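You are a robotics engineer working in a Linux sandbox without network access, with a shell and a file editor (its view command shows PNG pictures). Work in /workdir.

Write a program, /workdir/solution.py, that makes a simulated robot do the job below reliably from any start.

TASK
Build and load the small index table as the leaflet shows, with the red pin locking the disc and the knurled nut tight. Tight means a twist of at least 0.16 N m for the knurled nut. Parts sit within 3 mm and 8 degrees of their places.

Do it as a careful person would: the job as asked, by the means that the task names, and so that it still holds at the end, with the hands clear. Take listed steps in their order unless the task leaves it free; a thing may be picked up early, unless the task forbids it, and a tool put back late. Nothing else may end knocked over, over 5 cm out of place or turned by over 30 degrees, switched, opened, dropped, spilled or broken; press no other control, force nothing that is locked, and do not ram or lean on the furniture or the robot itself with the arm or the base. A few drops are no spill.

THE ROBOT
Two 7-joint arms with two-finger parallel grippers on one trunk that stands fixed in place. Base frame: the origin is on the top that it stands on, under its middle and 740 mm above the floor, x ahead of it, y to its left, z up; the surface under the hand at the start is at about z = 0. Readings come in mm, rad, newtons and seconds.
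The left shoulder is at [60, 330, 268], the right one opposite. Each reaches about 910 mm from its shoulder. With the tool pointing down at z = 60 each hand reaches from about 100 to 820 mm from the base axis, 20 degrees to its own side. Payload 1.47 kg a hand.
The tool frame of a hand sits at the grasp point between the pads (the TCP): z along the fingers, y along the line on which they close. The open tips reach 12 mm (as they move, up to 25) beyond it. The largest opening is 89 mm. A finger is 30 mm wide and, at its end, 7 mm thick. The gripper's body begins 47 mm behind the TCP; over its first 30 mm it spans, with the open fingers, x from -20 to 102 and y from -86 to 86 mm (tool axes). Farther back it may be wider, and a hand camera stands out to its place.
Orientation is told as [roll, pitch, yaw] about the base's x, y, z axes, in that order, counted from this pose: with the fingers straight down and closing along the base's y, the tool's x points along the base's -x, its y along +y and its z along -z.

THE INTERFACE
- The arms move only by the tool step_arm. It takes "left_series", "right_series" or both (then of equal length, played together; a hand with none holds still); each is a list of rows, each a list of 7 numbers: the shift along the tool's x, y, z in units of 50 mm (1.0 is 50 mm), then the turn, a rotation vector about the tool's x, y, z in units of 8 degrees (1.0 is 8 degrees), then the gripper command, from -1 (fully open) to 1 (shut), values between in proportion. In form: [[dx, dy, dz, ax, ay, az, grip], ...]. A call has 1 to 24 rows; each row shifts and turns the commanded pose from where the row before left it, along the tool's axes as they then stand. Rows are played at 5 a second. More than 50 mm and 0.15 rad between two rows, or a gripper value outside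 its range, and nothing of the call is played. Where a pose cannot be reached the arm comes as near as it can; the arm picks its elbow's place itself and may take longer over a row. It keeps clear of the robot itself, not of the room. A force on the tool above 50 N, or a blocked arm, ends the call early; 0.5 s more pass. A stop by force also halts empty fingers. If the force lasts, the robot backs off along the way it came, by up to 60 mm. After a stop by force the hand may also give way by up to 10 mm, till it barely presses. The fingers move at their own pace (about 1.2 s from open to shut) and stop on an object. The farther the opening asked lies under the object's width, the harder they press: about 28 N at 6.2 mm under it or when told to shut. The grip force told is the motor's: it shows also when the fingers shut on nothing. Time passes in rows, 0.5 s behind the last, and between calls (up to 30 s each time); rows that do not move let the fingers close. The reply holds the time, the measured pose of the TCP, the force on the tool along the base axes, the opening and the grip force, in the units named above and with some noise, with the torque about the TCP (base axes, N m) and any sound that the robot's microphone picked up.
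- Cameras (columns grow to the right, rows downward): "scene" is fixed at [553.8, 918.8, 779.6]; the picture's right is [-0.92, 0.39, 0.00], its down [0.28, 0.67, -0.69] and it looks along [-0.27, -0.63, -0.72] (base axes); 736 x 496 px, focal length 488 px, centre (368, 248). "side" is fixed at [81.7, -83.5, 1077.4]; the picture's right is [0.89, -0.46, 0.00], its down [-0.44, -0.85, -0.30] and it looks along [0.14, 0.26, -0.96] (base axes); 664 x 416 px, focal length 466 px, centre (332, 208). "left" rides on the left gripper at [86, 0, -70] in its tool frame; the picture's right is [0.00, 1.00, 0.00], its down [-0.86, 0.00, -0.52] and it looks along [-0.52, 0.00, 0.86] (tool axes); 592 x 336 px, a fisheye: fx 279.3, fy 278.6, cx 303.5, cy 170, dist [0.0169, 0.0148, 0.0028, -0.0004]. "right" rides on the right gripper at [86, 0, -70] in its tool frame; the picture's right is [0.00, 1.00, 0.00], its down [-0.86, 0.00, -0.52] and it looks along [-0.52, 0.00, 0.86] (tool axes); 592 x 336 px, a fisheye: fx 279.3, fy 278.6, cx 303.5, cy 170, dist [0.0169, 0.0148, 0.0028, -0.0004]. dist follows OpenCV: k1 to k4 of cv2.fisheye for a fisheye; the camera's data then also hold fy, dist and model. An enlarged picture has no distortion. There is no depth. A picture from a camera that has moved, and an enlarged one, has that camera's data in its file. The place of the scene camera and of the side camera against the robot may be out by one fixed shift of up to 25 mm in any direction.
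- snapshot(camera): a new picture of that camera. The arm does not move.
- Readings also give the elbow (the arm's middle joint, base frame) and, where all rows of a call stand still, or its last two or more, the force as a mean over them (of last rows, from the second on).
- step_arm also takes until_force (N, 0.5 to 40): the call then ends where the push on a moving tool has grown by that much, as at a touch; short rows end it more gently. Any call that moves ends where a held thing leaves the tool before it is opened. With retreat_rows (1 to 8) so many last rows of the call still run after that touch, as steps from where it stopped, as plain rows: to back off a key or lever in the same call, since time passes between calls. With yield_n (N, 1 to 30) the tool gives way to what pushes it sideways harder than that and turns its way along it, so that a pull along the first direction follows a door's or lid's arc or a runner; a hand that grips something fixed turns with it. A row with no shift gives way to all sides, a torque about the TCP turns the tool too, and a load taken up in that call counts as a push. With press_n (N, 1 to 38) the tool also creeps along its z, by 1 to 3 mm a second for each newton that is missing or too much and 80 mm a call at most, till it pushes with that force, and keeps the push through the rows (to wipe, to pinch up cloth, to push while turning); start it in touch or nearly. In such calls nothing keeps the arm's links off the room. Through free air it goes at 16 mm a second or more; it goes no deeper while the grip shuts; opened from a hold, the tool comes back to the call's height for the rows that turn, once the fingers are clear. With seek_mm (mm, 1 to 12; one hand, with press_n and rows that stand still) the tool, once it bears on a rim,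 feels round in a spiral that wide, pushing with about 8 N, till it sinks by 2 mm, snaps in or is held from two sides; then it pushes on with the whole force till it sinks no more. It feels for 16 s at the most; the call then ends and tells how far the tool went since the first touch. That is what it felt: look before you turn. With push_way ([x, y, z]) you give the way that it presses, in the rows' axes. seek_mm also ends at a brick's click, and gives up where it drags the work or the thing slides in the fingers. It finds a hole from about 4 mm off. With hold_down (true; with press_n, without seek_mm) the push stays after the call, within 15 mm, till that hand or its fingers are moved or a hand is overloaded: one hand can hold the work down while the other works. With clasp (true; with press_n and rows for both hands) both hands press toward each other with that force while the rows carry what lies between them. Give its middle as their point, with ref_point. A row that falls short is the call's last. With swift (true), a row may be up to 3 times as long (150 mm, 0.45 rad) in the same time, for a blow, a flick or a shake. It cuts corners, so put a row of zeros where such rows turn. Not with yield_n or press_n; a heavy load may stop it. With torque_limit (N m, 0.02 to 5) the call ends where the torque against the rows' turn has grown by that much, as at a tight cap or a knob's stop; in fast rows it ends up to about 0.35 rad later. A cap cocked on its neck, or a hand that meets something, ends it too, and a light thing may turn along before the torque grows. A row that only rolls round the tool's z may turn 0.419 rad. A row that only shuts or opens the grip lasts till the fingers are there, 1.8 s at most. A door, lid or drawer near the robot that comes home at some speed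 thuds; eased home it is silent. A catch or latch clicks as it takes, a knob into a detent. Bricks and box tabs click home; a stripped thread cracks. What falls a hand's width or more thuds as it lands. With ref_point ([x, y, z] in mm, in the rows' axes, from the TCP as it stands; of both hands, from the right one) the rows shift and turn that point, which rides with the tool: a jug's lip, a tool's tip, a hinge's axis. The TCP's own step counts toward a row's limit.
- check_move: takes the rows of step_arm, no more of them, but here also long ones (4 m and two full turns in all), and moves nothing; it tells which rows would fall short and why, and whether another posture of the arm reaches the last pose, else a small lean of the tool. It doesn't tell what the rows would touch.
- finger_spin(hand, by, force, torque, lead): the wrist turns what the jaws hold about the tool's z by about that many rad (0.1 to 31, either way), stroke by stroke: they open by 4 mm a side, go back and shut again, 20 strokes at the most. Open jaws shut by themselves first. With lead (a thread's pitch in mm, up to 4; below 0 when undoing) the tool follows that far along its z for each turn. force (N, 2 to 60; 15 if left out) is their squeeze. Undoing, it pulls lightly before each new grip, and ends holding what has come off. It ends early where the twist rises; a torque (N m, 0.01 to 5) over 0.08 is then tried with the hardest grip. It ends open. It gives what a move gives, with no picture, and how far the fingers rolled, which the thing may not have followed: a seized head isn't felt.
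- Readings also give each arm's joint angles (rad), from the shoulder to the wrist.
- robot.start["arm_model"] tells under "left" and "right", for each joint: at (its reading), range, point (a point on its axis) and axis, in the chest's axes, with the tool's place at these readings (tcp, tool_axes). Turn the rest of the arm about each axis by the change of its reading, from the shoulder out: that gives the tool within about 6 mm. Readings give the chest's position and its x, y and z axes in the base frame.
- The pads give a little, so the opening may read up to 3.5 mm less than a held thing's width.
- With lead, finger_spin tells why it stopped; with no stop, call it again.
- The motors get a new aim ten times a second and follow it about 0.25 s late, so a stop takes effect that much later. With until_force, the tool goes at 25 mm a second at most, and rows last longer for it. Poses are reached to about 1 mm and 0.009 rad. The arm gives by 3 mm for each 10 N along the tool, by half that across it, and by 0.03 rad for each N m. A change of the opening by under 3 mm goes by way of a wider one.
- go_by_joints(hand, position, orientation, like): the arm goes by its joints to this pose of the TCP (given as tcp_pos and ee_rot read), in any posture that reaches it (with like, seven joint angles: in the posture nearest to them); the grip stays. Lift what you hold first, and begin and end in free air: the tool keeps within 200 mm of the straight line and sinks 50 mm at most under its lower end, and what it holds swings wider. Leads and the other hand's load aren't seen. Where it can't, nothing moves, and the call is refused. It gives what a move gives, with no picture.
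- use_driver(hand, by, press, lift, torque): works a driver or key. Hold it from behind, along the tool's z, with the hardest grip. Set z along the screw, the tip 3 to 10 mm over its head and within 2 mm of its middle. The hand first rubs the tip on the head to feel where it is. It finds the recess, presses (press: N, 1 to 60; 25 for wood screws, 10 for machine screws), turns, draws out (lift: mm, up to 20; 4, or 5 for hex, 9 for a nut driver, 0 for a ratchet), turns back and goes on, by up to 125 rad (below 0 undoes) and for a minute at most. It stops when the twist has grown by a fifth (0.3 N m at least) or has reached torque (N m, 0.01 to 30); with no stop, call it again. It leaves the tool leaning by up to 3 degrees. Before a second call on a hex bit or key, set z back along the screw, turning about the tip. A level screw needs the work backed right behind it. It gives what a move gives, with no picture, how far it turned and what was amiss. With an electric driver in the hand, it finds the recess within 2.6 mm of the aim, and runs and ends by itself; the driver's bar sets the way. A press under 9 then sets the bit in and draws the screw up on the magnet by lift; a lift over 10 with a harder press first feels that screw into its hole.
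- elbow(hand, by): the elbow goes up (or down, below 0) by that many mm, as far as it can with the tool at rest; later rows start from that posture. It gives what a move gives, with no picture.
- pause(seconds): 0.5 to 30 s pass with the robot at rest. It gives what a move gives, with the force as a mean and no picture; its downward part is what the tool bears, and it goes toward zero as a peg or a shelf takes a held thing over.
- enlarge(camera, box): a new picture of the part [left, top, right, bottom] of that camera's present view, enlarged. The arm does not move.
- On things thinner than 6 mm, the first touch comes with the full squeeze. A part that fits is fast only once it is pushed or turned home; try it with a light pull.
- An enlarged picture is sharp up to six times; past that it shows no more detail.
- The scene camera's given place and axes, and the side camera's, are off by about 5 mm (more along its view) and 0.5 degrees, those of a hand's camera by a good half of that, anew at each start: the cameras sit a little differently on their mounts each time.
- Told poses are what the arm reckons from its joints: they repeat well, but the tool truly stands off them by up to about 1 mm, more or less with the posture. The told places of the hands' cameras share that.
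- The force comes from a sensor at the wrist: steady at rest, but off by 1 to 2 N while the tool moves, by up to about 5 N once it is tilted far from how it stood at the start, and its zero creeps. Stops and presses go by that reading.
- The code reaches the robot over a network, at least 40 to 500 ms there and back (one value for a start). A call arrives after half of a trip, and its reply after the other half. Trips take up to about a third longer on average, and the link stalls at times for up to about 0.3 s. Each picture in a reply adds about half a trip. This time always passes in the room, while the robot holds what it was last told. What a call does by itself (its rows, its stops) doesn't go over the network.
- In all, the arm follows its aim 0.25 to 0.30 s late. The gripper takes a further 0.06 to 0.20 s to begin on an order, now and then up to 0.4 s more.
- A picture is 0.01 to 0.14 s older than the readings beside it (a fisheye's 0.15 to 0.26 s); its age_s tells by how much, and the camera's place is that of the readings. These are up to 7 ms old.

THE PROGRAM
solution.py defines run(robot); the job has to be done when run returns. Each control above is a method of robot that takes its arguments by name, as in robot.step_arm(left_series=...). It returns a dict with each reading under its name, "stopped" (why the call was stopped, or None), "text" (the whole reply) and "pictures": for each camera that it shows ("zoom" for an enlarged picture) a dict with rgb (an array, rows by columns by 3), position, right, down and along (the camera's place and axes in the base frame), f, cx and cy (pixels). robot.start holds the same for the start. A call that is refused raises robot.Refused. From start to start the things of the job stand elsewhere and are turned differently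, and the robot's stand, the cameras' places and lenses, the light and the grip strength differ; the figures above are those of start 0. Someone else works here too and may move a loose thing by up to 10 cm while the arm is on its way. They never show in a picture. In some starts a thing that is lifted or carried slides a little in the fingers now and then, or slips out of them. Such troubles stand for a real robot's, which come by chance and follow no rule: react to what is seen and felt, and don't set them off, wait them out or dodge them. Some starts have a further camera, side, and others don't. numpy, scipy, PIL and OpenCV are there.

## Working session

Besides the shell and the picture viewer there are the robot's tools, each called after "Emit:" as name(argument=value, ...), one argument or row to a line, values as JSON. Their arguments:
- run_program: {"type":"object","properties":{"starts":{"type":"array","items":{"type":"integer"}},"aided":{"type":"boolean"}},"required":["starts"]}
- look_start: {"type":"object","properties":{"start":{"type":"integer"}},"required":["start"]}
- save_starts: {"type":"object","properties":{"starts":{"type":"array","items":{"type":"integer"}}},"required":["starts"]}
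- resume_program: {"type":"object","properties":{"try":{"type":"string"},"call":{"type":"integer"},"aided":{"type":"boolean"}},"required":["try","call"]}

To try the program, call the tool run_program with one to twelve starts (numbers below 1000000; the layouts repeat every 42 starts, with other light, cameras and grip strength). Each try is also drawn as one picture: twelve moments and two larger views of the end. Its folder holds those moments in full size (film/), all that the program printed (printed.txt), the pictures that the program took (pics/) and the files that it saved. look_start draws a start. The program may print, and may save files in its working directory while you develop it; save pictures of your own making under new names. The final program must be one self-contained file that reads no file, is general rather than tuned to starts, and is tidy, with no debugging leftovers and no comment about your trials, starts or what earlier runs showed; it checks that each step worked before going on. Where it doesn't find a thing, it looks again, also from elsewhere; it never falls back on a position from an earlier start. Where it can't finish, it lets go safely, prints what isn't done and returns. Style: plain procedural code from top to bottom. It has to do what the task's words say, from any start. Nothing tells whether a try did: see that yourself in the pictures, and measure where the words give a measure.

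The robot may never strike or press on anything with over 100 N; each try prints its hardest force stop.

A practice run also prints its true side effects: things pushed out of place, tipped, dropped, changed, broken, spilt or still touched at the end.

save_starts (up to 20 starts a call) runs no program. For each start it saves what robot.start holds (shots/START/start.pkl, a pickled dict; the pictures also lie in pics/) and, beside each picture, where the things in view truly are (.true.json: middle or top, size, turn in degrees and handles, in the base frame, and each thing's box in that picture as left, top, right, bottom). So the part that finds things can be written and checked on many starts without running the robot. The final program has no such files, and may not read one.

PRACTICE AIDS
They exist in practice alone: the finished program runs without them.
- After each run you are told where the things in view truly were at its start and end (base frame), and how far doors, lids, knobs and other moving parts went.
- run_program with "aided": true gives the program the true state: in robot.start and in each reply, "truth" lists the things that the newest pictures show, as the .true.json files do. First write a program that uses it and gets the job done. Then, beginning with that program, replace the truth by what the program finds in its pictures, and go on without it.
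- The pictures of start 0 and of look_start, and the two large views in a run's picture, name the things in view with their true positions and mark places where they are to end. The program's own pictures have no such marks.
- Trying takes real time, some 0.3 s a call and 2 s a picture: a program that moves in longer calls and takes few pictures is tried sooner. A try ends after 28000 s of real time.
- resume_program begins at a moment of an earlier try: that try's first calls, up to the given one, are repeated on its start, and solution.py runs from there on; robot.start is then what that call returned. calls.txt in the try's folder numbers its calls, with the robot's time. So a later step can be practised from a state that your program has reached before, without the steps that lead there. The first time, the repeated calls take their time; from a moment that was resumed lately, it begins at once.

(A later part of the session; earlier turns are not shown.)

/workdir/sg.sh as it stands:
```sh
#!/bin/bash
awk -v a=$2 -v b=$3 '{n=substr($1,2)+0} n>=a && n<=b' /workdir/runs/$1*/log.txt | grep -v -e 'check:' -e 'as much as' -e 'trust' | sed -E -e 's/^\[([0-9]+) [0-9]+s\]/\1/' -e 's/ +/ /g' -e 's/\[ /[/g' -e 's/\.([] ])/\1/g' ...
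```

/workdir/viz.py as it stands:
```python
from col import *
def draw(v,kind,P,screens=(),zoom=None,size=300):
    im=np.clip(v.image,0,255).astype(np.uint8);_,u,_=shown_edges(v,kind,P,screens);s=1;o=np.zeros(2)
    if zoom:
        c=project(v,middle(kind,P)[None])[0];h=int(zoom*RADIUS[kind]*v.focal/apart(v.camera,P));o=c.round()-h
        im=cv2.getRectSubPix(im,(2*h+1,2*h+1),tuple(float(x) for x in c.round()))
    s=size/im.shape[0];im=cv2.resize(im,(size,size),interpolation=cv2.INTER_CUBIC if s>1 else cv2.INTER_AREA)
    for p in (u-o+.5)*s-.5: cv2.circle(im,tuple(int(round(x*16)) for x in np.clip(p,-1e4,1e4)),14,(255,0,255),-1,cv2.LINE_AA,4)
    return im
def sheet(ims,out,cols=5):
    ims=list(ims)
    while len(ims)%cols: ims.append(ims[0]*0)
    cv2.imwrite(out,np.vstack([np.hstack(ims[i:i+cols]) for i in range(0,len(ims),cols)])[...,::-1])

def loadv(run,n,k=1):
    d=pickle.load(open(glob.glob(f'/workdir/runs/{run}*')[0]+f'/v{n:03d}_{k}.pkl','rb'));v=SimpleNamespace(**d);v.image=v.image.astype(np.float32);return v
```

View /workdir/runs/032_start226/film.png

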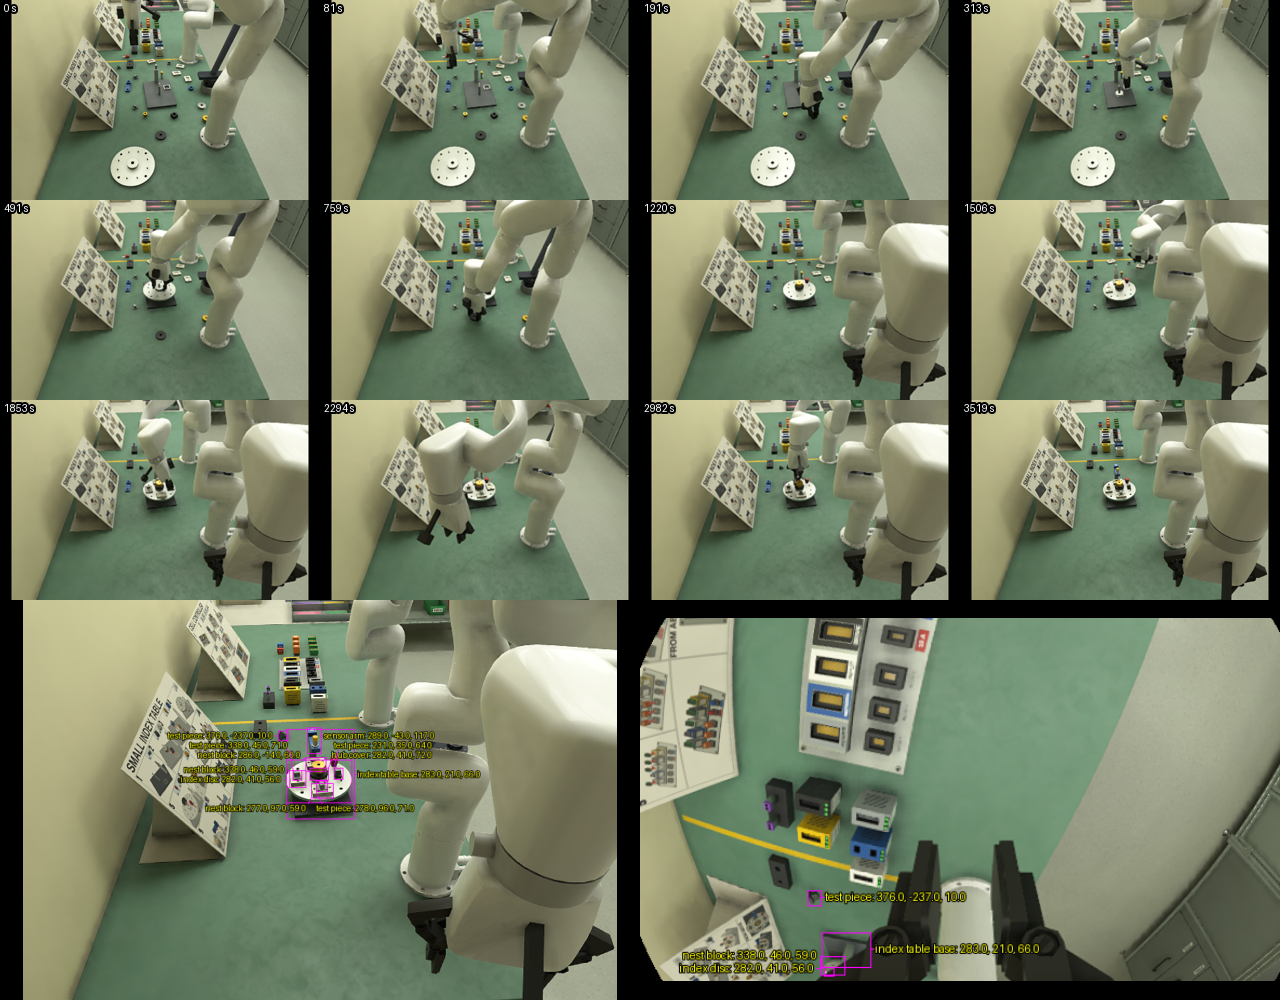

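```bash
cd /workdir && cat src/p3b_find.py src/p3c_room.py
```

```text
def colour_masks(view):
    """Sorts the pixels by their colour as measured against the green of the bench."""
    logs = np.log(view.image + 4)
    tint = np.dstack([logs[..., 0] - logs[..., 1], logs[..., 2] - logs[..., 1], logs[..., 1]])
    few = tint[::4, ::4].reshape(-1, 3)
    green = few[(few[:, 0] < -0.16) & (few[:, 1] < -0.05) & (few[:, 1] > -0.42) & (few[:, 2] > 3.7)]
    bench = np.median(green, axis=0) if len(green) > 200 else np.array([-0.3, -0.24, 4.8])
    red, blue, light = np.moveaxis(tint - bench, 2, 0)
    plain = (red > 0.12) & (red < 0.42) & (blue > -0.04) & (blue < 0.32)
    return dict(bench=(red < 0.12) & (red > -0.3) & (abs(blue) < 0.13) & (light > -0.75) & (light < 0.6),
                white=plain & (light > -0.1), grey=plain & (light > -0.65),
                dark=(red > 0.05) & (red < 0.42) & (abs(blue - 0.1) < 0.25) & (light < -0.15),
                yellow=(red > 0.3) & (red < 0.85) & (blue < -0.35), blue=(blue > 0.35) & (red < 0.15), red=red > 0.85)


def edge_maps(view):
    """Where the picture has edges, one map for each of eight directions."""
    dx, dy = (cv2.Sobel(view.image, cv2.CV_32F, *order, scale=0.125) for order in ((1, 0), (0, 1)))
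    xx, yy, xy = (dx * dx).sum(2), (dy * dy).sum(2), (dx * dy).sum(2)
    angle, slope = 0.5 * np.arctan2(2 * xy, xx - yy), np.sqrt(xx + yy)
    rows, columns = np.indices(slope.shape, np.float32)
    for side in (-1, 1):
        beside = cv2.remap(np.sqrt(xx + yy), columns + side * np.cos(angle), rows + side * np.sin(angle),
                           cv2.INTER_LINEAR)
        slope = slope * (slope >= beside)
    strength = np.clip((slope - 1) / 4, 0, 1)
    maps = [strength * np.clip(np.cos(2 * (angle - k * np.pi / 8)) * 2.5 - 1.2, 0, 1) for k in range(8)]
    return np.array([cv2.GaussianBlur(cv2.dilate(m.astype(np.float32), np.ones((3, 3))), (0, 0), 0.7) for m in maps])


def likely_places(view, maps, seeds, kind, rests, period, spot, floors=None):
    """Slides the model's edges over the seed pixels; gives the poses that match, the best first."""
    found = []
    floors = np.zeros(seeds.shape, int) if floors is None else floors
    patches = ndimage.label(seeds, np.ones((3, 3)))[0][::2, ::2]
    rows, columns = np.nonzero(patches)
    groups = (patches[rows, columns] * 100 + rows // 50 * 10 + columns // 50) * 1000 + floors[2 * rows, 2 * columns]
    size = maps.shape[1:]
    for group, rest in itertools.product(np.unique(groups), rests):
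        pixels = 2 * np.column_stack([columns, rows])[groups == group]
        if len(pixels) < 4:
            continue
        floor, mark = group % 1000, carry(rest, spot)
        anchor = unproject(view, pixels.mean(0)[None], floor + mark[2])[0]
        for yaw in np.arange(0, max(period, 1), 6 if RADIUS[kind] > 40 else 10):
            place = level(anchor[0], anchor[1], floor, yaw) @ shifted(rest, -mark[0], -mark[1])
            _, edge, normals = shown_edges(view, kind, place)
            way = np.round(np.arctan2(normals[:, 1], normals[:, 0]) * 8 / np.pi).astype(int) % 8
            at = np.round(edge - pixels.mean(0)).astype(int) @ [1, size[1]] + way * size[0] * size[1]
            scores = maps.take((pixels @ [1, size[1]])[:, None] + at, mode="clip").mean(1)
            if scores.max() > 0.3:
                there = unproject(view, pixels[None, scores.argmax()], floor + mark[2])[0]
                found.append((scores.max(), shifted(place, *(there - anchor))))
    return [place for _, place in sorted(found, key=lambda entry: -entry[0])]


def by_spot(kind, places, spots, each):
    """Sorts poses into a few lists, one for each spot, keeping their order."""
    heaps = []
    for place in places:
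        heap = next((h for h in heaps if np.linalg.norm((middle(kind, h[0]) - middle(kind, place))[:2]) < 9), None)
        if heap is None and len(heaps) < spots:
            heaps.append([place])
        elif heap is not None and len(heap) < each:
            heap.append(place)
    return heaps


def rim_pixels(view, kind, place, gap):
    """Pixels just outside the model's silhouette."""
    corners = cv2.convexHull(project(view, carry(place, HULL[kind])).astype(np.float32))[:, 0]
    lengths = np.r_[0, np.cumsum(np.linalg.norm(np.roll(corners, -1, 0) - corners, axis=1))]
    along = np.linspace(0, lengths[-1], 40, endpoint=False)
    rim = np.column_stack([np.interp(along, lengths[:-1], corners[:, k], period=lengths[-1]) for k in (0, 1)])
    outward = rim - corners.mean(0)
    return rim + outward / np.linalg.norm(outward, axis=1, keepdims=True) * gap


def on_bench(view, kind, place, spans, screens=()):
    """Fits a thing that can only slide and turn on the bench."""
    return fit(view, kind, place, [8, 8, 0.01, 0.01, 0.01, 8], screens, spans, pose(middle(kind, place)))


def detect(view, kinds):
    """The things of these kinds that lie in the view, as (score, kind, pose)."""
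    masks, maps = colour_masks(view), edge_maps(view)
    pixel = view.camera[2, 3] / view.focal
    inland = ndimage.distance_transform_edt(~masks["bench"]) * pixel
    spans = np.array([3, 2.2, 1.6, 1.2, 1.0]) * pixel
    found = []
    for model, rest, period, marks in RESTS:
        kind = {"socket": "base", "wheel": "disc"}.get(model, model)
        if kind not in kinds:
            continue
        colour, spot = marks[0]
        seeds = masks[colour] & (inland < (55 if model == "socket" else RADIUS[model] + 5))
        for (place,) in by_spot(model, likely_places(view, maps, seeds, model, [rest], period, spot), 8, 1):
            place, score = on_bench(view, model, place, spans)
            if score < 0.5 or not sample(masks[colour], project(view, carry(place, [spot])))[0]:
                continue
            near = np.array(list(itertools.product((-1, 0, 1), repeat=2))) * 1.5 / pixel
            wrong = sum(not sample(masks[c], project(view, carry(place, [p])) + near).any() for c, p in marks)
            if kind != model:
                offset, yaws = (SOCKET, range(0, 360, 90)) if kind == "base" else ((0, 0), range(0, 90, 6))
                turned = [place @ level(0, 0, 0, yaw) @ level(-offset[0], -offset[1]) for yaw in yaws]
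                place, score = max((on_bench(view, kind, t, np.r_[6, 5, 4, spans]) for t in turned),
                                   key=lambda result: result[1])
            rim = rim_pixels(view, kind, place, 4 / pixel)
            inside = in_frame(view, rim)
            if inside.mean() > (0.3 if kind != model else 0.8):
                free = sample(masks["bench"] | masks["yellow"], rim[inside]).mean()
                score *= min(1, 0.45 + 0.65 * free) * (0.8 + 0.2 * inside.mean()) * 0.8 ** wrong
                found.append((score, kind, place))
    return [entry for entry in found if entry[0] > 0.5]


def best_guesses(found, spare=0):
    """Keeps, of several readings of one thing, the best, and of each kind as many as there are and some to spare."""
    kept = []
    for score, kind, place in sorted(found, key=lambda entry: (entry[1] not in ("base", "disc"), -entry[0])):
        here = middle(kind, place)[:2]
        clear = all(np.linalg.norm(here - middle(k, p)[:2]) > 0.55 * (RADIUS[kind] + RADIUS[k]) for _, k, p in kept)
        if clear and sum(k == kind for _, k, _ in kept) < COUNT[kind] + spare:
            kept.append((score, kind, place))
    return sorted(kept, key=lambda entry: -entry[0])


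def known_share(view, kind, place, others):
    """How many of the model's edges in this pose lie on edges of other things."""
    points, pixels, normals = shown_edges(view, kind, place)
    known, scale = np.zeros(len(points), bool), apart(view.camera, place) / view.focal
    for other in [t for t in others if apart(t.place, place) < RADIUS[t.kind] + 100]:
        _, theirs, across = shown_edges(view, other.kind, other.place)
        gap = (pixels[:, None] - theirs) * scale
        close = (abs((gap * across).sum(2)) < 2) & (np.linalg.norm(gap, axis=2) < 5)
        known |= (close & (abs(normals @ across.T) > 0.9)).any(1)
    return known.mean()


def any_way_up(view, kind, guesses, screens, spans=(3.5, 2.5, 1.8, 1.2, 0.8, 0.6, 0.5), also=()):
    """Fits freely from each guess; gives the poses and scores, first those that explain most of the picture."""
    def merit(place, score):
        count = sum(len(shown_edges(v, kind, place, s)[0]) for v, s in [(view, screens), *also])
        return (score - 0.65) * np.sqrt(count)

    fits = [fit(view, kind, g, [6, 6, 4, 8, 8, 8], screens, spans, pose(middle(kind, g)), also) for g in guesses]
    return sorted(fits, key=lambda result: -merit(*result))


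def trust(view, kind, place, score, screens, others, tinted):
    """A fit's score, less what speaks against it: other things hide it or explain its edges, or its colour lacks."""
    known = known_share(view, kind, place, others)
    shown = len(shown_edges(view, kind, place, screens)[0]) / len(shown_edges(view, kind, place)[0])
    colour = sample(tinted, project(view, carry(place, HULL[kind]))).mean()
    doubts = np.array([known - 0.55, 0.5 - shown, (0.1 if kind == "sensor" else 0.3) - colour])
    return 1 - (1 - score) / (1 - np.clip(known - 0.2, 0, 0.6)) - np.maximum(doubts, 0).sum()


def disc_poses(view, wheel, screens):
    """The turns of the disc about its own axis that best suit the picture, once its rim and hub are found."""
    for _ in range(2):
        wheel = any_way_up(view, "wheel", [wheel], screens, (8, 6, 4, 3, 2, 1.5))[0][0]
    spins = [wheel @ level(0, 0, 0, yaw) for yaw in range(0, 90, 5)]
    return [place for place, _ in any_way_up(view, "disc", spins, screens, (4, 3, 2, 1.5, 1.2))[:3]]


def detect_fallen(view, kind, others, strangers):
    """Spots where a part may lie in any attitude, also on other things, each with the likely poses there."""
    kind = "wheel" if kind == "disc" else kind
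    pixel, fingers = view.camera[2, 3] / view.focal, [finger_screen(view.tool, FULL_OPEN)]
    floors = relief(view, [([s for s in SHAPES[t.kind] if s.half.min() >= 12], t.place) for t in others])
    pixels = np.indices(floors.shape)[::-1].reshape(2, -1).T
    foreign = sum(sample(strangers, unproject(view, pixels, z)[:, :2] - MAP_CORNER) > 0 for z in (0, 25, 50, 75))
    free = ((floors > 0) | (foreign == 0).reshape(floors.shape)) & ~silhouettes(view, fingers + [(POLES, np.eye(4))])
    tinted = ndimage.binary_opening(colour_masks(view)[COLOUR[kind]] & free, iterations=2)
    seeds = grown(tinted.astype(np.uint8), int((16 if kind == "sensor" else 7) / pixel))
    places = likely_places(view, edge_maps(view), seeds, kind, attitudes(kind), 360, MIDDLE[kind], floors)
    spots = []
    for guesses in by_spot(kind, places, 16, 12):
        near = [t for t in others if apart(t.place, guesses[0]) < RADIUS[t.kind] + 50]
        screens = fingers + [(SHAPES[t.kind], t.place) for t in near]
        fits = any_way_up(view, kind, guesses, screens, np.array([5, 3.5, 2.5, 1.8, 1.2, 1.0]) * pixel)
        place, score = fits[0]
        score = trust(view, kind, place, score, screens, others, tinted)
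        if score > 0.55:
            spots.append((score, disc_poses(view, place, screens) if kind == "wheel" else [p for p, _ in fits[:8]]))
    return [guesses for _, guesses in sorted(spots, key=lambda spot: -spot[0])[:4]]


# ------------------------------------------------------------------ the room round the gripper

# The height maps have a cell for each square millimetre.
MAP_CORNER, MAP_SIZE = np.array([-140.0, -800.0]), (1900, 1000)
MARGINS = (-2, 1, 3, 6, 12)
# The robot's own feet, and its columns, which the gripper cannot pass over.
TRUNK = [rod(108, 0, 60), rod(90, 0, 100), box(200, 58, 0, 126, -27),
         rod(128, 0, 14, 60, 330), rod(128, 0, 14, 60, -330)]
POLES = [rod(96, 0, 330, 60, 330), rod(96, 0, 330, 60, -330), rod(44, 0, 500, -5)]
STATURE = 65  # the height that is assumed for anything unknown on the bench


def gripper_shapes(opening):
    """The gripper as groups of solids in the tool's frame: fingers, palm, camera, wrist."""
    tip, groups = finger_reach(opening), [[], [], [], []]
    for side in (-1, 1):
        for group, thickness, near, far in ((0, 7, 0, 6), (0, 14.5, 6, 44), (1, 32, 44, 60)):
            groups[group].append(box(30, thickness, tip - far, tip - near, 0, side * (opening + thickness) / 2, ""))
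    groups[1] += [box(36, max(opening + 84, 144), -100, min(tip - 60, -47), edges=""),
                  box(50, 90, -77, -46.5, 4.5, edges=""), box(20, 90, -77, -60, 35, edges=""),
                  box(104, 104, -150, -77, edges="")]
    groups[2].append(box(43, 44, -110, -68, 91.5, edges=""))
    groups[3].append(rod(96, -290, -150, edges=""))
    return groups


@functools.lru_cache(maxsize=None)
def gripper_points(opening):
    return [hull_points(shapes, spacing) for shapes, spacing in zip(gripper_shapes(opening), (6, 11, 9, 20))]


def finger_screen(tool, opening):
    """The fingers as solids that may hide things from the camera."""
    groups = gripper_shapes(opening)
    return groups[0] + groups[1][:2], tool


def raise_to(heights, cells, top):
    """Raises the map to this height within the outline of the cells."""
    corners = cv2.convexHull(np.round(cells).astype(np.int32))
    np.maximum(heights, cv2.fillConvexPoly(np.zeros_like(heights), corners, int(round(top))), out=heights)


def stamp(heights, shapes, place):
    """Enters the solids in a height map."""
    for s in [s for s in shapes if s.solid]:
        points = carry(place, hull_points([s], 3.0 if s.half[0] < 30 else 12.0))
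        raise_to(heights, points[:, :2] - MAP_CORNER, points[:, 2].max())


def grown(image, radius):
    """The image widened by the radius, or narrowed where that is negative."""
    brush = cv2.getStructuringElement(cv2.MORPH_ELLIPSE, (2 * abs(radius) + 1,) * 2)
    return cv2.dilate(image, brush) if radius > 0 else cv2.erode(image, brush)


def relief(view, bodies):
    """For each pixel, the height of the top of the highest solid that covers it."""
    heights = np.zeros(view.image.shape[:2], np.int16)
    for shapes, place in bodies:
        for s in [s for s in shapes if s.solid]:
            points = carry(place, hull_points([s], max(6.0, s.half[0] / 4)))
            if carry(inverse(view.camera), points)[:, 2].min() > 15:
                raise_to(heights, project(view, points), points[:, 2].max())
    return heights


def silhouettes(view, bodies):
    """The pixels that the solids cover, with a border."""
    return grown(relief(view, bodies), 6) > 0


def tape_cells(yellow):
    """The band of cells that the line of yellow tape runs in."""
    rows, columns = np.indices(yellow.shape)
    lines = [np.round(rows + slope * columns).astype(int) + 100 for slope in np.linspace(-0.12, 0.12, 25)]
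    counts = [ndimage.uniform_filter1d(np.bincount(line[yellow], minlength=1) * 1.0, 7) for line in lines]
    best = int(np.argmax([count.max() for count in counts]))
    return (abs(lines[best] - counts[best].argmax()) < 8) & (counts[best].max() > 100)


def map_strangers(views, things):
    """A height map of what stands on the bench besides the parts: other work, leaflets, the wall."""
    rows, columns = np.indices((MAP_SIZE[0] // 2, MAP_SIZE[1] // 2))
    cells = np.column_stack([2 * columns.ravel() + MAP_CORNER[0], 2 * rows.ravel() + MAP_CORNER[1], 0 * rows.ravel()])
    bench, yellow, excused, covered = (np.zeros(rows.shape, bool) for _ in range(4))
    for view in views:
        masks, pixels = colour_masks(view), project(view, cells).reshape(*rows.shape, 2)
        shown = in_frame(view, pixels) & ~sample(silhouettes(view, [finger_screen(view.tool, FULL_OPEN)]), pixels)
        known = silhouettes(view, [(SHAPES[t.kind], t.place) for t in things] + [(TRUNK + POLES, np.eye(4))])
        for total, mask in ((bench, masks["bench"]), (yellow, masks["yellow"]), (excused, known)):
            total |= shown & sample(mask, pixels)
        covered |= shown
    bench |= tape_cells(yellow) & ndimage.binary_dilation(yellow, iterations=2)
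    strange = ndimage.binary_opening(covered & ~bench & ~excused, iterations=2)
    heights = np.where(ndimage.binary_fill_holes(strange), STATURE, 0)
    bare = np.where(ndimage.binary_opening(bench, iterations=3), columns, 0)
    wall = np.percentile(bare.max(1)[bare.max(1) > 300], 75)
    foot = np.where(columns < wall - 30, bare, 0).max(1)
    foot = ndimage.minimum_filter1d(np.where((foot > 260) & (foot < wall - 45), foot, wall), 5)[:, None]
    heights = np.where(columns > foot, np.minimum(14 + 3.7 * (columns - foot), 300), heights)
    heights[columns > wall] = 600
    heights = grown(cv2.resize(heights.astype(np.int16), MAP_SIZE[::-1], interpolation=cv2.INTER_NEAREST), 2)
    stamp(heights, TRUNK, np.eye(4))
    return heights


def clear_strangers(job, point, radius):
    """Takes a part off the map of strangers, where it stands if the first survey did not know it."""
    patches = ndimage.label(job.strangers == STATURE)[0]
    own = patches == sample(patches, point[:2] - MAP_CORNER)
    if own.sum() < np.pi * (radius + 10) ** 2:
        job.strangers[own] = 0


def map_room(job, without=None):
    """Renews the height maps, one for each margin that the gripper may keep."""
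    heights = job.strangers.copy()
    for thing in [t for t in job.things if t is not without]:
        stamp(heights, SHAPES[thing.kind], thing.place)
    job.heights = np.dstack([grown(heights, margin) for margin in MARGINS])


def heights_under(job, points):
    return sample(job.heights, points[:, :2] - MAP_CORNER)


def wrist_place(hand, tool):
    """Where the arm's wrist joint stands for this pose of the tool."""
    flange = tool[:3, 3] - 247 * tool[:3, 2]
    outward = np.cross(tool[:3, 2], turn(z=heading(flange - SHOULDER[hand]))[:, 1])
    return flange - 76 * outward / max(np.linalg.norm(outward), 1e-6)


BALL = 55 * np.array([v for v in itertools.product((-1, 0, 1), repeat=3) if any(v)]) / 1.4


def crowding(job, hand, tool, opening):
    """A cost for how near the gripper comes to other things; infinite where it would touch."""
    groups = [carry(tool, points) for points in gripper_points(opening)] + [wrist_place(hand, tool) + BALL]
    cost = 0.0
    for points, room, prices in zip(groups, (0, 0.5, 1, 1, 1), [(20, 4, 1.5, 0.4)] + [(25, 6, 3, 1)] * 4):
        hit = (points[:, 2:] - room * np.array(MARGINS) + 0.6 < heights_under(job, points)).any(0)
        cost += np.inf if hit[0] else max([0] + [price for price, near in zip(prices, hit[1:]) if near])
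    points = np.vstack(groups[:4])
    gap = min(np.linalg.norm(points[:, :2] - s.middle, axis=1).min() - s.half[0] for s in POLES)
    return cost + (np.inf if gap < 0 else max(0.0, 30 - gap) / 10)


def headroom(job, hand, tool, opening, load=None):
    """How much higher the tool has to be for the gripper and its load to pass over everything."""
    points = np.vstack(gripper_points(opening) + ([] if load is None else [load]))
    points = np.vstack([carry(tool, points), wrist_place(hand, tool) + BALL])
    return max(0.0, float((heights_under(job, points)[:, -1] + 22 - points[:, 2]).max()))
```

```bash
cd /workdir && cat src/p2_parts.py
```

```text
# ------------------------------------------------------------------ the parts

def prism(is_round, length, width, bottom, top, x, y, edges, solid):
    """An upright prism, with points along those of its edges that show: top, bottom, vertical."""
    a, b, points, ways = length / 2, width / 2, [np.zeros((0, 3))], [np.zeros((0, 3))]

    def add(px, py, pz, way):
        points.append(np.column_stack(np.broadcast_arrays(x + px, y + py, pz)))
        ways.append(np.broadcast_to(way, points[-1].shape))

    for z in [z for z, mark in ((top, "t"), (bottom, "b")) if mark in edges]:
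        if is_round:
            t = np.linspace(0, 2 * np.pi, int(np.clip(a * 3 + 8, 12, 60)), endpoint=False)
            add(a * np.cos(t), a * np.sin(t), z, np.column_stack([-np.sin(t), np.cos(t), 0 * t]))
            continue
        along, across = (np.linspace(-0.76, 0.76, int(np.clip(h, 6, 20))) * h for h in (a, b))
        for side in (-1, 1):
            add(along, side * b, z, [1.0, 0, 0])
            add(side * a, across, z, [0, 1.0, 0])
    heights = bottom + (top - bottom) * np.linspace(0.2, 0.8, int(np.clip((top - bottom) / 2.2, 3, 16)))
    if "v" in edges and not is_round:
        for i, j in itertools.product((-1, 1), repeat=2):
            add(i * a, j * b, heights, [0, 0, 1.0])
    return SimpleNamespace(round=is_round, half=np.array([a, b]), bottom=bottom, top=top, solid=solid,
                           middle=np.array([x, y], float), points=np.vstack(points), ways=np.vstack(ways),
                           flanks=heights if is_round and "v" in edges else None)


def box(length, width, bottom, top, x=0.0, y=0.0, edges="tbv", solid=True):
    return prism(False, length, width, bottom, top, x, y, edges, solid)


def rod(diameter, bottom, top, x=0.0, y=0.0, edges="tbv", solid=True):
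    return prism(True, diameter, diameter, bottom, top, x, y, edges, solid)


def hole(diameter, top, x=0.0, y=0.0):
    return rod(diameter, top, top, x, y, "t", False)


def bore(diameter, top, x=0.0, y=0.0):
    return rod(diameter, 0, top, x, y, "tb", False)


def pocket(length, width, top, x=0.0, y=0.0):
    return box(length, width, top, top, x, y, "t", False)


SPINDLE, SOCKET, POST = (-20.0, 0.0), (29.5, -49.5), (92.0, 0.0)
LOCK_HOLES = [(a * 49.5, b * 49.5) for a in (-1, 1) for b in (-1, 1)]
DOWELS = [p for a in (-1, 1) for b in (-1, 1) for p in ((a * 56, b * 19), (a * 19, b * 56))]

# Each part stands on its own origin, the way up that it is fitted.
SHAPES = {
    "base": [box(218, 148, 0, 15, edges="t"), box(35.4, 35.4, 15, 22.8, *SOCKET, edges="tb"),
             pocket(27.5, 27.5, 22.8, *SOCKET), rod(11.9, 15, 72.8, *SPINDLE),
             rod(7.8, 73, 89, *SPINDLE, edges="v"), hole(5.9, 91, *SPINDLE),
             box(19.3, 19.3, 15, 105, *POST), box(12, 12, 105, 130.2, *POST, edges="tv")],
    "block": [box(26, 26, 0, 20), hole(15.8, 20)],
    "bearing": [rod(41.4, 0, 14, edges="tb"), bore(12.7, 14)],
    "bush": [rod(21, 14.5, 22), bore(8.65, 22), rod(14, 0, 14.5, edges="bv")],
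    "spacer": [rod(28, 0, 16), bore(12.7, 16)],
    "disc": [rod(170, 0, 8, edges="t"), rod(43, 8, 22, edges="tb"), hole(12.6, 22)]
            + [hole(9.3, 8, *p) for p in LOCK_HOLES] + [rod(5, 8, 16.5, *p, edges="bv") for p in DOWELS],
    "pin": [rod(8, 2, 24, edges="v"), rod(4.5, 0, 2, edges="b"), rod(16, 24, 31, edges="bv"),
            rod(18, 31, 34, edges=""), rod(22, 34, 48.2, edges="tv"), rod(18, 48.2, 50.2, edges="t")],
    "cover": [rod(48, 0, 9), bore(12.7, 9)],
    "nut": [rod(34, 6.5, 21.5), bore(8.5, 21.5), rod(17.5, 0, 6.5, edges="bv")],
    "nest": [box(50, 36, 0, 13, edges="tb"), pocket(26, 20, 13), bore(5.9, 13, 19), bore(5.9, 13, -19)],
    "piece": [box(25.3, 19.3, 0, 8), box(11.7, 15.7, 8, 22)],
    "arm": [box(80, 24, 0, 13, edges="tb"), box(24, 24, 13, 25, 28, edges="t"),
            box(12.8, 12.8, 0, 25, 28, edges="tb", solid=False), bore(13.6, 13, -28.5)],
    "sensor": [rod(12, 0, 17, edges="bv"), rod(18, 17, 22, edges=""), rod(12, 22, 36.3, edges="v"),
               rod(14, 36.3, 47), rod(11.7, 47, 48.5, edges="")],
    "holder": [box(80, 40, 0, 19, edges="tb"), hole(13.6, 19, -17.5), hole(9.5, 19, 17.5)],
    "socket": [box(35.4, 35.4, 15, 22.8, edges="tb"), pocket(27.5, 27.5, 22.8)],
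    "wheel": [rod(170, 0, 8, edges="t"), rod(43, 8, 22, edges="tb"), hole(12.6, 22)],
}
COUNT = dict(base=1, disc=1, block=1, bearing=1, bush=1, spacer=1, pin=1, cover=1, nut=1, nest=4, piece=4,
             arm=1, sensor=1, holder=1)

UPRIGHT = np.eye(4)


def on_side(height):
    return pose((0, 0, height), turn(y=90))


# How parts lie on the bench: model, pose, the turn after which it looks the same, colours and where they show.
RESTS = [
    ("socket", UPRIGHT, 90, [("white", (0, 15.7, 23))]),
    ("wheel", UPRIGHT, 0, [("grey", (14, 0, 22))]),
    ("block", UPRIGHT, 90, [("dark", (10.5, 0, 20))]),
    ("bearing", UPRIGHT, 0, [("grey", (14, 0, 14)), ("grey", (-14, 0, 14))]),
    ("bush", UPRIGHT, 0, [("yellow", (7.3, 0, 22)), ("yellow", (-7.3, 0, 22)), ("yellow", (0, 7.3, 22))]),
    ("spacer", UPRIGHT, 0, [("blue", (10, 0, 16)), ("blue", (-10, 0, 16))]),
    ("pin", on_side(11), 360, [("red", (0, 0, 41)), ("red", (0, 0, 28)), ("grey", (0, 0, 6)), ("grey", (0, 0, 16))]),
    ("cover", UPRIGHT, 0, [("dark", (15, 0, 9)), ("dark", (-15, 0, 9))]),
    ("nut", UPRIGHT, 0, [("yellow", (10, 0, 21.5)), ("yellow", (-10, 0, 21.5))]),
    ("nest", UPRIGHT, 180, [("white", (0, 14, 13)), ("white", (0, -14, 13))]),
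    ("piece", UPRIGHT, 180, [("grey", (0, 0, 22))]),
    ("arm", UPRIGHT, 360, [("blue", (-5, 0, 13)), ("blue", (37, 0, 25))]),
    ("sensor", UPRIGHT, 0, [("yellow", (0, 0, 48.5))]),
    ("holder", UPRIGHT, 360, [("dark", (0, 0, 19)), ("dark", (32, 0, 19)), ("dark", (-32, 0, 19))]),
]

LAID = {kind: rest for kind, rest, _, _ in RESTS} | dict(base=UPRIGHT, disc=UPRIGHT)
COLOUR = dict(block="dark", bearing="grey", bush="yellow", spacer="blue", disc="grey", wheel="grey", pin="red",
              cover="dark", nut="yellow", nest="grey", piece="grey", arm="blue", sensor="yellow")
# The turn after which a part fits its seat again; a part that is not listed fits at any turn.
SYMMETRY = dict(block=90, disc=90, nest=180, piece=180, arm=360)
TWO_SIDED = ("bearing", "spacer", "cover")
# How deep a part sinks into a hole before its head bears.
SHANK = dict(bush=14.5, pin=24, sensor=18.5)
DELICATE = (*SHANK, "nut")
# The lean from which a part still comes to stand when it is let go; 25 degrees for the others.
RIGHTS_ITSELF = dict(bush=11, pin=11, sensor=11, nut=17, arm=17)


def hull_points(shapes, spacing=5.0):
    """Points spread over the surfaces of the solids."""
    points = []
    for s in [s for s in shapes if s.solid]:
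        spans = (*zip(-s.half, s.half), (s.bottom, s.top))
        grid = np.stack(np.meshgrid(*(np.linspace(a, b, int(np.ceil((b - a) / spacing)) + 1) for a, b in spans)), -1)
        skin = np.ones(grid.shape[:3], bool)
        skin[1:-1, 1:-1, 1:-1] = False
        grid = grid[skin]
        if s.round:
            grid[:, :2] *= (abs(grid[:, :2]).max(1) / np.maximum(np.hypot(grid[:, 0], grid[:, 1]), 1e-9))[:, None]
        points.append(grid + [*s.middle, 0])
    return np.vstack(points)


HULL = {kind: hull_points(shapes) for kind, shapes in SHAPES.items()}
MIDDLE = {kind: (points.min(0) + points.max(0)) / 2 for kind, points in HULL.items()}
RADIUS = {kind: float(np.linalg.norm(HULL[kind] - MIDDLE[kind], axis=1).max()) for kind in HULL}


def middle(kind, place):
    """The middle of a part in this pose."""
    return carry(place, MIDDLE[kind])


def lying(kind, axes):
    """The pose of a part that is turned to these axes and rests on the origin."""
    points = (HULL[kind] - MIDDLE[kind]) @ axes.T
    return pose((0, 0, -points[:, 2].min()), axes) @ pose(-MIDDLE[kind])


def lean(place):
    """How far a part's axis is from upright."""
    return float(np.degrees(np.arccos(np.clip(place[2, 2], -1, 1))))


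def attitudes(kind):
    """Ways in which a part may stand, stick in a hole, lean or lie after a fall."""
    leans = (20, 45, 75, 90, 102, 116, 140, 163, 180)[:4 if kind in TWO_SIDED else None]
    leans, sides = (9, 18, 27, 36, 45) if kind == "wheel" else leans, range(0, SYMMETRY.get(kind, 90), 90)
    standing = [level(0, 0, -sunk) for sunk in {0, SHANK.get(kind, 0)}]
    return standing + [lying(kind, turn(y=angle) @ turn(z=side)) for angle in leans for side in sides]


def grip(width, bottom, top, lows, way=None, breadth=0.0, x=0.0, slides=(0, -8, 8), gap=3.5, cost=0.0):
    """Two faces that the pads can hold, or a round flank if no way is given: their distance, their extent, how
    low the finger tips may go, how far aside the pads may sit, and how far they open to let go."""
    frames = [level(x, 0, (bottom + top) / 2, yaw - 90) for yaw in (range(0, 180, 15) if way is None else [way])]
    face = [(u, 0, v) for u in np.linspace(-0.5, 0.5, 9) * breadth for v in np.linspace(-0.5, 0.5, 21) * (top - bottom)]
    return SimpleNamespace(width=width, frames=frames, face=np.array(face), lows=lows, slides=slides, gap=gap,
                           cost=cost)


def by_ends(length, breadth, x=0.0):
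    """A grip on the top and the bottom of a part that lies on its side."""
    spec = grip(length, -breadth / 2, breadth / 2, (), 90, breadth, cost=2)
    spec.frames = [pose((x, 0, length / 2), turn(x=90))]
    return spec


GRIPS = {
    "block": [grip(26, 0, 20, (10,), way, 26) for way in (0, 90)] + [by_ends(20, 24)],
    "bearing": [grip(42, 0, 14, (7.8, 2)), by_ends(14, 36)],
    "bush": [grip(21, 14.5, 22, (15.8, 8)), grip(14, 0, 14.5, ()), by_ends(22, 10)],
    "spacer": [grip(28, 0, 16, (4,)), by_ends(16, 24)],
    "disc": [grip(43, 8, 22, (10,))],
    "pin": [grip(22, 34, 48.2, (33,)), grip(8, 2, 24, (), cost=2), by_ends(50.2, 5)],
    "cover": [grip(48, 0, 9, (1.6,)), by_ends(9, 42)],
    "nut": [grip(34, 6.5, 21.5, (9,)), by_ends(21.5, 15)],
    "nest": [grip(50, 0, 13, (2.5,), 0, 36, slides=(0, -10, 10, -19, 19, -22, 22), gap=2.5),
             grip(36, 0, 13, (2.5,), 90, 50), by_ends(13, 34)],
    "piece": [grip(12, 8, 22, (10,), 0, 16), grip(16, 8, 22, (10,), 90, 12),
              grip(25.4, 0, 8, (), 0, 19), grip(19.4, 0, 8, (), 90, 25), by_ends(22, 12)],
    "arm": [grip(24, 0, 25, (4,), 90, 24, 28), grip(24, 13, 25, (15,), 0, 24, 28, cost=1),
            grip(24, 0, 13, (2,), 90, 30, -12, cost=2), by_ends(13, 22, -10)],
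    "sensor": [grip(14, 36.3, 47, (33,)), grip(12, 24, 36.3, (), cost=3), by_ends(48.5, 9)],
}


def step(name, kind, host, seat, depth):
    """One step of the leaflet: the seat is told in the base's frame, depth is how far the part sinks into it."""
    return SimpleNamespace(name=name, kind=kind, host=host, seat=seat, depth=depth)


NEST_SEATS = [level(*SPINDLE, 53, 90 * k) @ level(56, 0, 0, 90) for k in range(4)]
STEPS = [
    step("lock block", "block", "base", level(*SOCKET, 15), 8),
    step("thrust bearing", "bearing", "base", level(*SPINDLE, 15), 76),
    step("lock bush", "bush", "lock block", level(*SOCKET, 20.5), 14.5),
    step("spindle spacer", "spacer", "base", level(*SPINDLE, 29), 62),
    step("index disc", "disc", "base", level(*SPINDLE, 45), 46),
    step("red pin", "pin", "index disc", level(*SOCKET, 29), 24),
    step("hub cover", "cover", "base", level(*SPINDLE, 67), 24),
    step("knurled nut", "nut", "base", level(*SPINDLE, 76), 15),
    *(step(f"nest block {k + 1}", "nest", "index disc", seat, 9) for k, seat in enumerate(NEST_SEATS)),
    *(step(f"test piece {k + 1}", "piece", f"nest block {k + 1}", shifted(seat, z=7), 6)
      for k, seat in enumerate(NEST_SEATS)),
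    step("sensor arm", "arm", "base", level(64, 0, 105), 26),
    step("sensor", "sensor", "sensor arm", level(35.5, 0, 99.5), 18.5),
]
```

```bash
cd /workdir && W=150 ./sg.sh 032_start226 1330 1437 | grep -v -e 'sightings' -e ' wide' | tail -42; cat t15.py t14.py
```

```text
1330 sink to 0 left -0.1 xy [0.19 -0.25] F [0.9 0.8 0.6]
1332 held v256 1.00 [0 -0.02 0.03] [0 -0 -0.02] w 12.0
1332 grip [0.41 0.2 -0.54] [0 -0 -0.37] w 12.0
1336 held v257 1.00 [-0.03 0.02 -0.07] [-0 -0 0.03] w 12.0
1336 measure_seat v257 nest 0.53 [3 -5.68 -0.03] [0 0 0.03]
1338 sink to 12 left 11.9 xy [-0.17 -0.14] F [0.8 0.6 0.1]
1339 sink to -4 left -0.0 xy [0.93 0.16] F [0.6 0.8 2.5]
1341 FAIL insert
1341 == 15 test piece 4
1364 pose_in_views v262 piece 0.98 [284.8 -15.4 72.4] lean 1
1369 plan piece [285 -15 72] lean 0 left relay=False w=16 pick [412 -57 62 0] c=4.5 drop [338 -60 156 0] c=0.0 price=4.9 held=[0 35]
1373 take v263 piece 0.97 [0.63 1.79 0.11] [-0 0 0.06]
1375 sink to 0 left 0.3 xy [1.03 0.3 ] F [0 -0.4 -0.8]
1377 held v264 0.92 [0 -0.01 -0 ] [-0 -0 -0] w 16.0
1377 grip [0.95 -0.47 0.52] [-0 -0 -0.11] w 16.0
1381 held v265 0.78 [-0.02 -0.02 -0.08] [-0 -0 0] w 16.0
1381 measure_seat v265 nest 0.18 [-1.24 -2.75 -0 ] [0 -0 0.21]
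1383 sink to 12 left 12.3 xy [0.15 0.54] F [0.3 -0.3 -1.2]
1384 sink to -4 left -0.1 xy [0.45 -0.16] F [0.3 -1.4 -0.1]
1386 FAIL insert
1386 == 15 test piece 4
1406 pose_in_views v270 piece 0.97 [284.8 -14.3 72.9] lean 1
1408 plan piece [285 -14 73] lean 0 right relay=False w=16 pick [387 55 309 0] c=4.8 drop [402 65 210 0] c=0.0 price=4.8 held=[0 35]
1412 take v271 piece 1.00 [0.03 0.72 0.1 ] [0 -0 1.52]
1414 sink to 0 left -1.3 xy [-0.19 0.53] F [1.1 1.1 0.6]
1416 held v272 1.00 [-0 -0.02 0 ] [-0 -0 -0.01] w 16.0
1416 grip [-0.45 -0.43 -1.09] [-0 -0 -0.19] w 16.0
1420 held v273 0.94 [-0.01 -0.06 -0.04] [-0 -0 0] w 16.0
1420 measure_seat v273 nest 0.59 [3.24 -1.08 0.03] [-0 0 0.12]
1422 sink to 13 left 12.9 xy [-0.12 -0.31] F [1.3 1 0.4]
1423 sink to -2 left -2.2 xy [-0.02 -0.61] F [1.2 0.7 0.2]
1428 is_seated v274 piece 0.90 [-0.21 -0.01 -1.43] [0.84 0.78 -1.15]
1437 pose_in_views v277 piece 0.98 [230.2 33.4 65.9] lean 2
1437 PRINT Fitted: test piece 4
1437 == 16 sensor arm
import pickle,sys,numpy as np,cv2,core as C
from types import SimpleNamespace as N
np.set_printoptions(precision=2,suppress=True)
def load(f):
    d=pickle.load(open(f,'rb'));v=N(**d);v.image=v.image.astype(np.float32);return v
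def draw(v,kind,P,sc,txt,gain=1):
    im=np.clip(v.image*gain,0,255).astype(np.uint8)
    for p in C.shown_edges(v,kind,P,sc)[1]: cv2.circle(im,tuple(int(round(x*16)) for x in p),14,(255,0,255),-1,cv2.LINE_AA,4)
    c=C.project(v,C.middle(kind,P)[None])[0].astype(int);im=np.pad(im,((90,90),(90,90),(0,0)))[c[1]:c[1]+180,c[0]:c[0]+180];im=cv2.resize(im,(420,420),interpolation=cv2.INTER_CUBIC)
    cv2.putText(im,txt,(4,22),0,.7,(255,255,0),2);return im
if __name__=='__main__':
    v=load('runs/025_start131/v059_1.pkl');k='piece'
    H=C.inverse(v.tool)@v.place
    # undo the swing
    R=C.turn(-0.08,33.85,-0.61).T@H[:3,:3];m=C.middle(k,H)-[5.05,-0.31,0.61];H0=C.pose(m,R)@C.pose(-C.MIDDLE[k])
    exp=v.tool@H0;frame=C.level(*C.carry(exp,(0,0,15)),C.heading(v.tool[:3,1])-90);I=[]
    p,s=C.fit(v,k,exp,[0.1,0.3,0.2,0.03,0.1,0.3],v.screens,(0.8,0.6,0.5),frame);print(s,len(C.shown_edges(v,k,p,v.screens)[0]));I.append(draw(v,k,p,v.screens,f'{s:.2f}',2))
    for g in [C.shifted(exp,z=-d) for d in (0,3,6,9,-3,-6)]+C.leaning(exp,frame,(8,16,25)):
        p,s=C.fit(v,k,g,[0.5,0.5,5,0.2,4,1],v.screens,frame=frame);print(round(s,2),len(C.shown_edges(v,k,p,v.screens)[0]),C.middle(k,p)-C.middle(k,exp),round(C.angle_between(p,exp)))
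        I.append(draw(v,k,p,v.screens,f'{s:.2f} {C.angle_between(p,exp):.0f}',2))
    I=[I[i] for i in (0,1,2,3,7,8)]
    cv2.imwrite('pics/ov.png',np.vstack([np.hstack(I[:3]),np.hstack(I[3:])])[...,::-1])
from viz import *
import core,sys,time
np.set_printoptions(precision=1,suppress=True,linewidth=200)
core.reachable=lambda *a,**k:True
def why(job,hand,tool,opening):
    groups=[carry(tool,p) for p in gripper_points(opening)]+[wrist_place(hand,tool)+BALL]
    return [round(float((heights_under(job,p)[:,0]-(p[:,2]-r+.6)).max()),1) for p,r in zip(groups,(0,.5,1,1,1))]
job,_,_=pickle.load(open(sys.argv[1],'rb'));st=steps_left(job)[0]
t=[x for x in job.things if x.kind==st.kind and x.seat is None][0];map_room(job,t)
B=inverse(job.fitted['base'].place);print([(k,carry(B,x.place[:3,3]).round(1).tolist(),round(heading((B@x.place)[:3,0]),1)) for k,x in job.fitted.items() if k in('index disc','red pin','knurled nut')])
R=[]
for g in grasps(t):
  for s in seats_of(job,st):
    for h in HANDS:
        tool=s@inverse(g.held)
        if reach_cost(h,tool)<99: y=why(job,h,tool,g.width+2*g.gap);R.append((max(y),y,h,g.width,(B@tool)[:3,3].round(),polar(h,tool).round()))
R.sort(key=lambda r:r[0]);print(len(R),*R[:6],sep='\n  ')
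```

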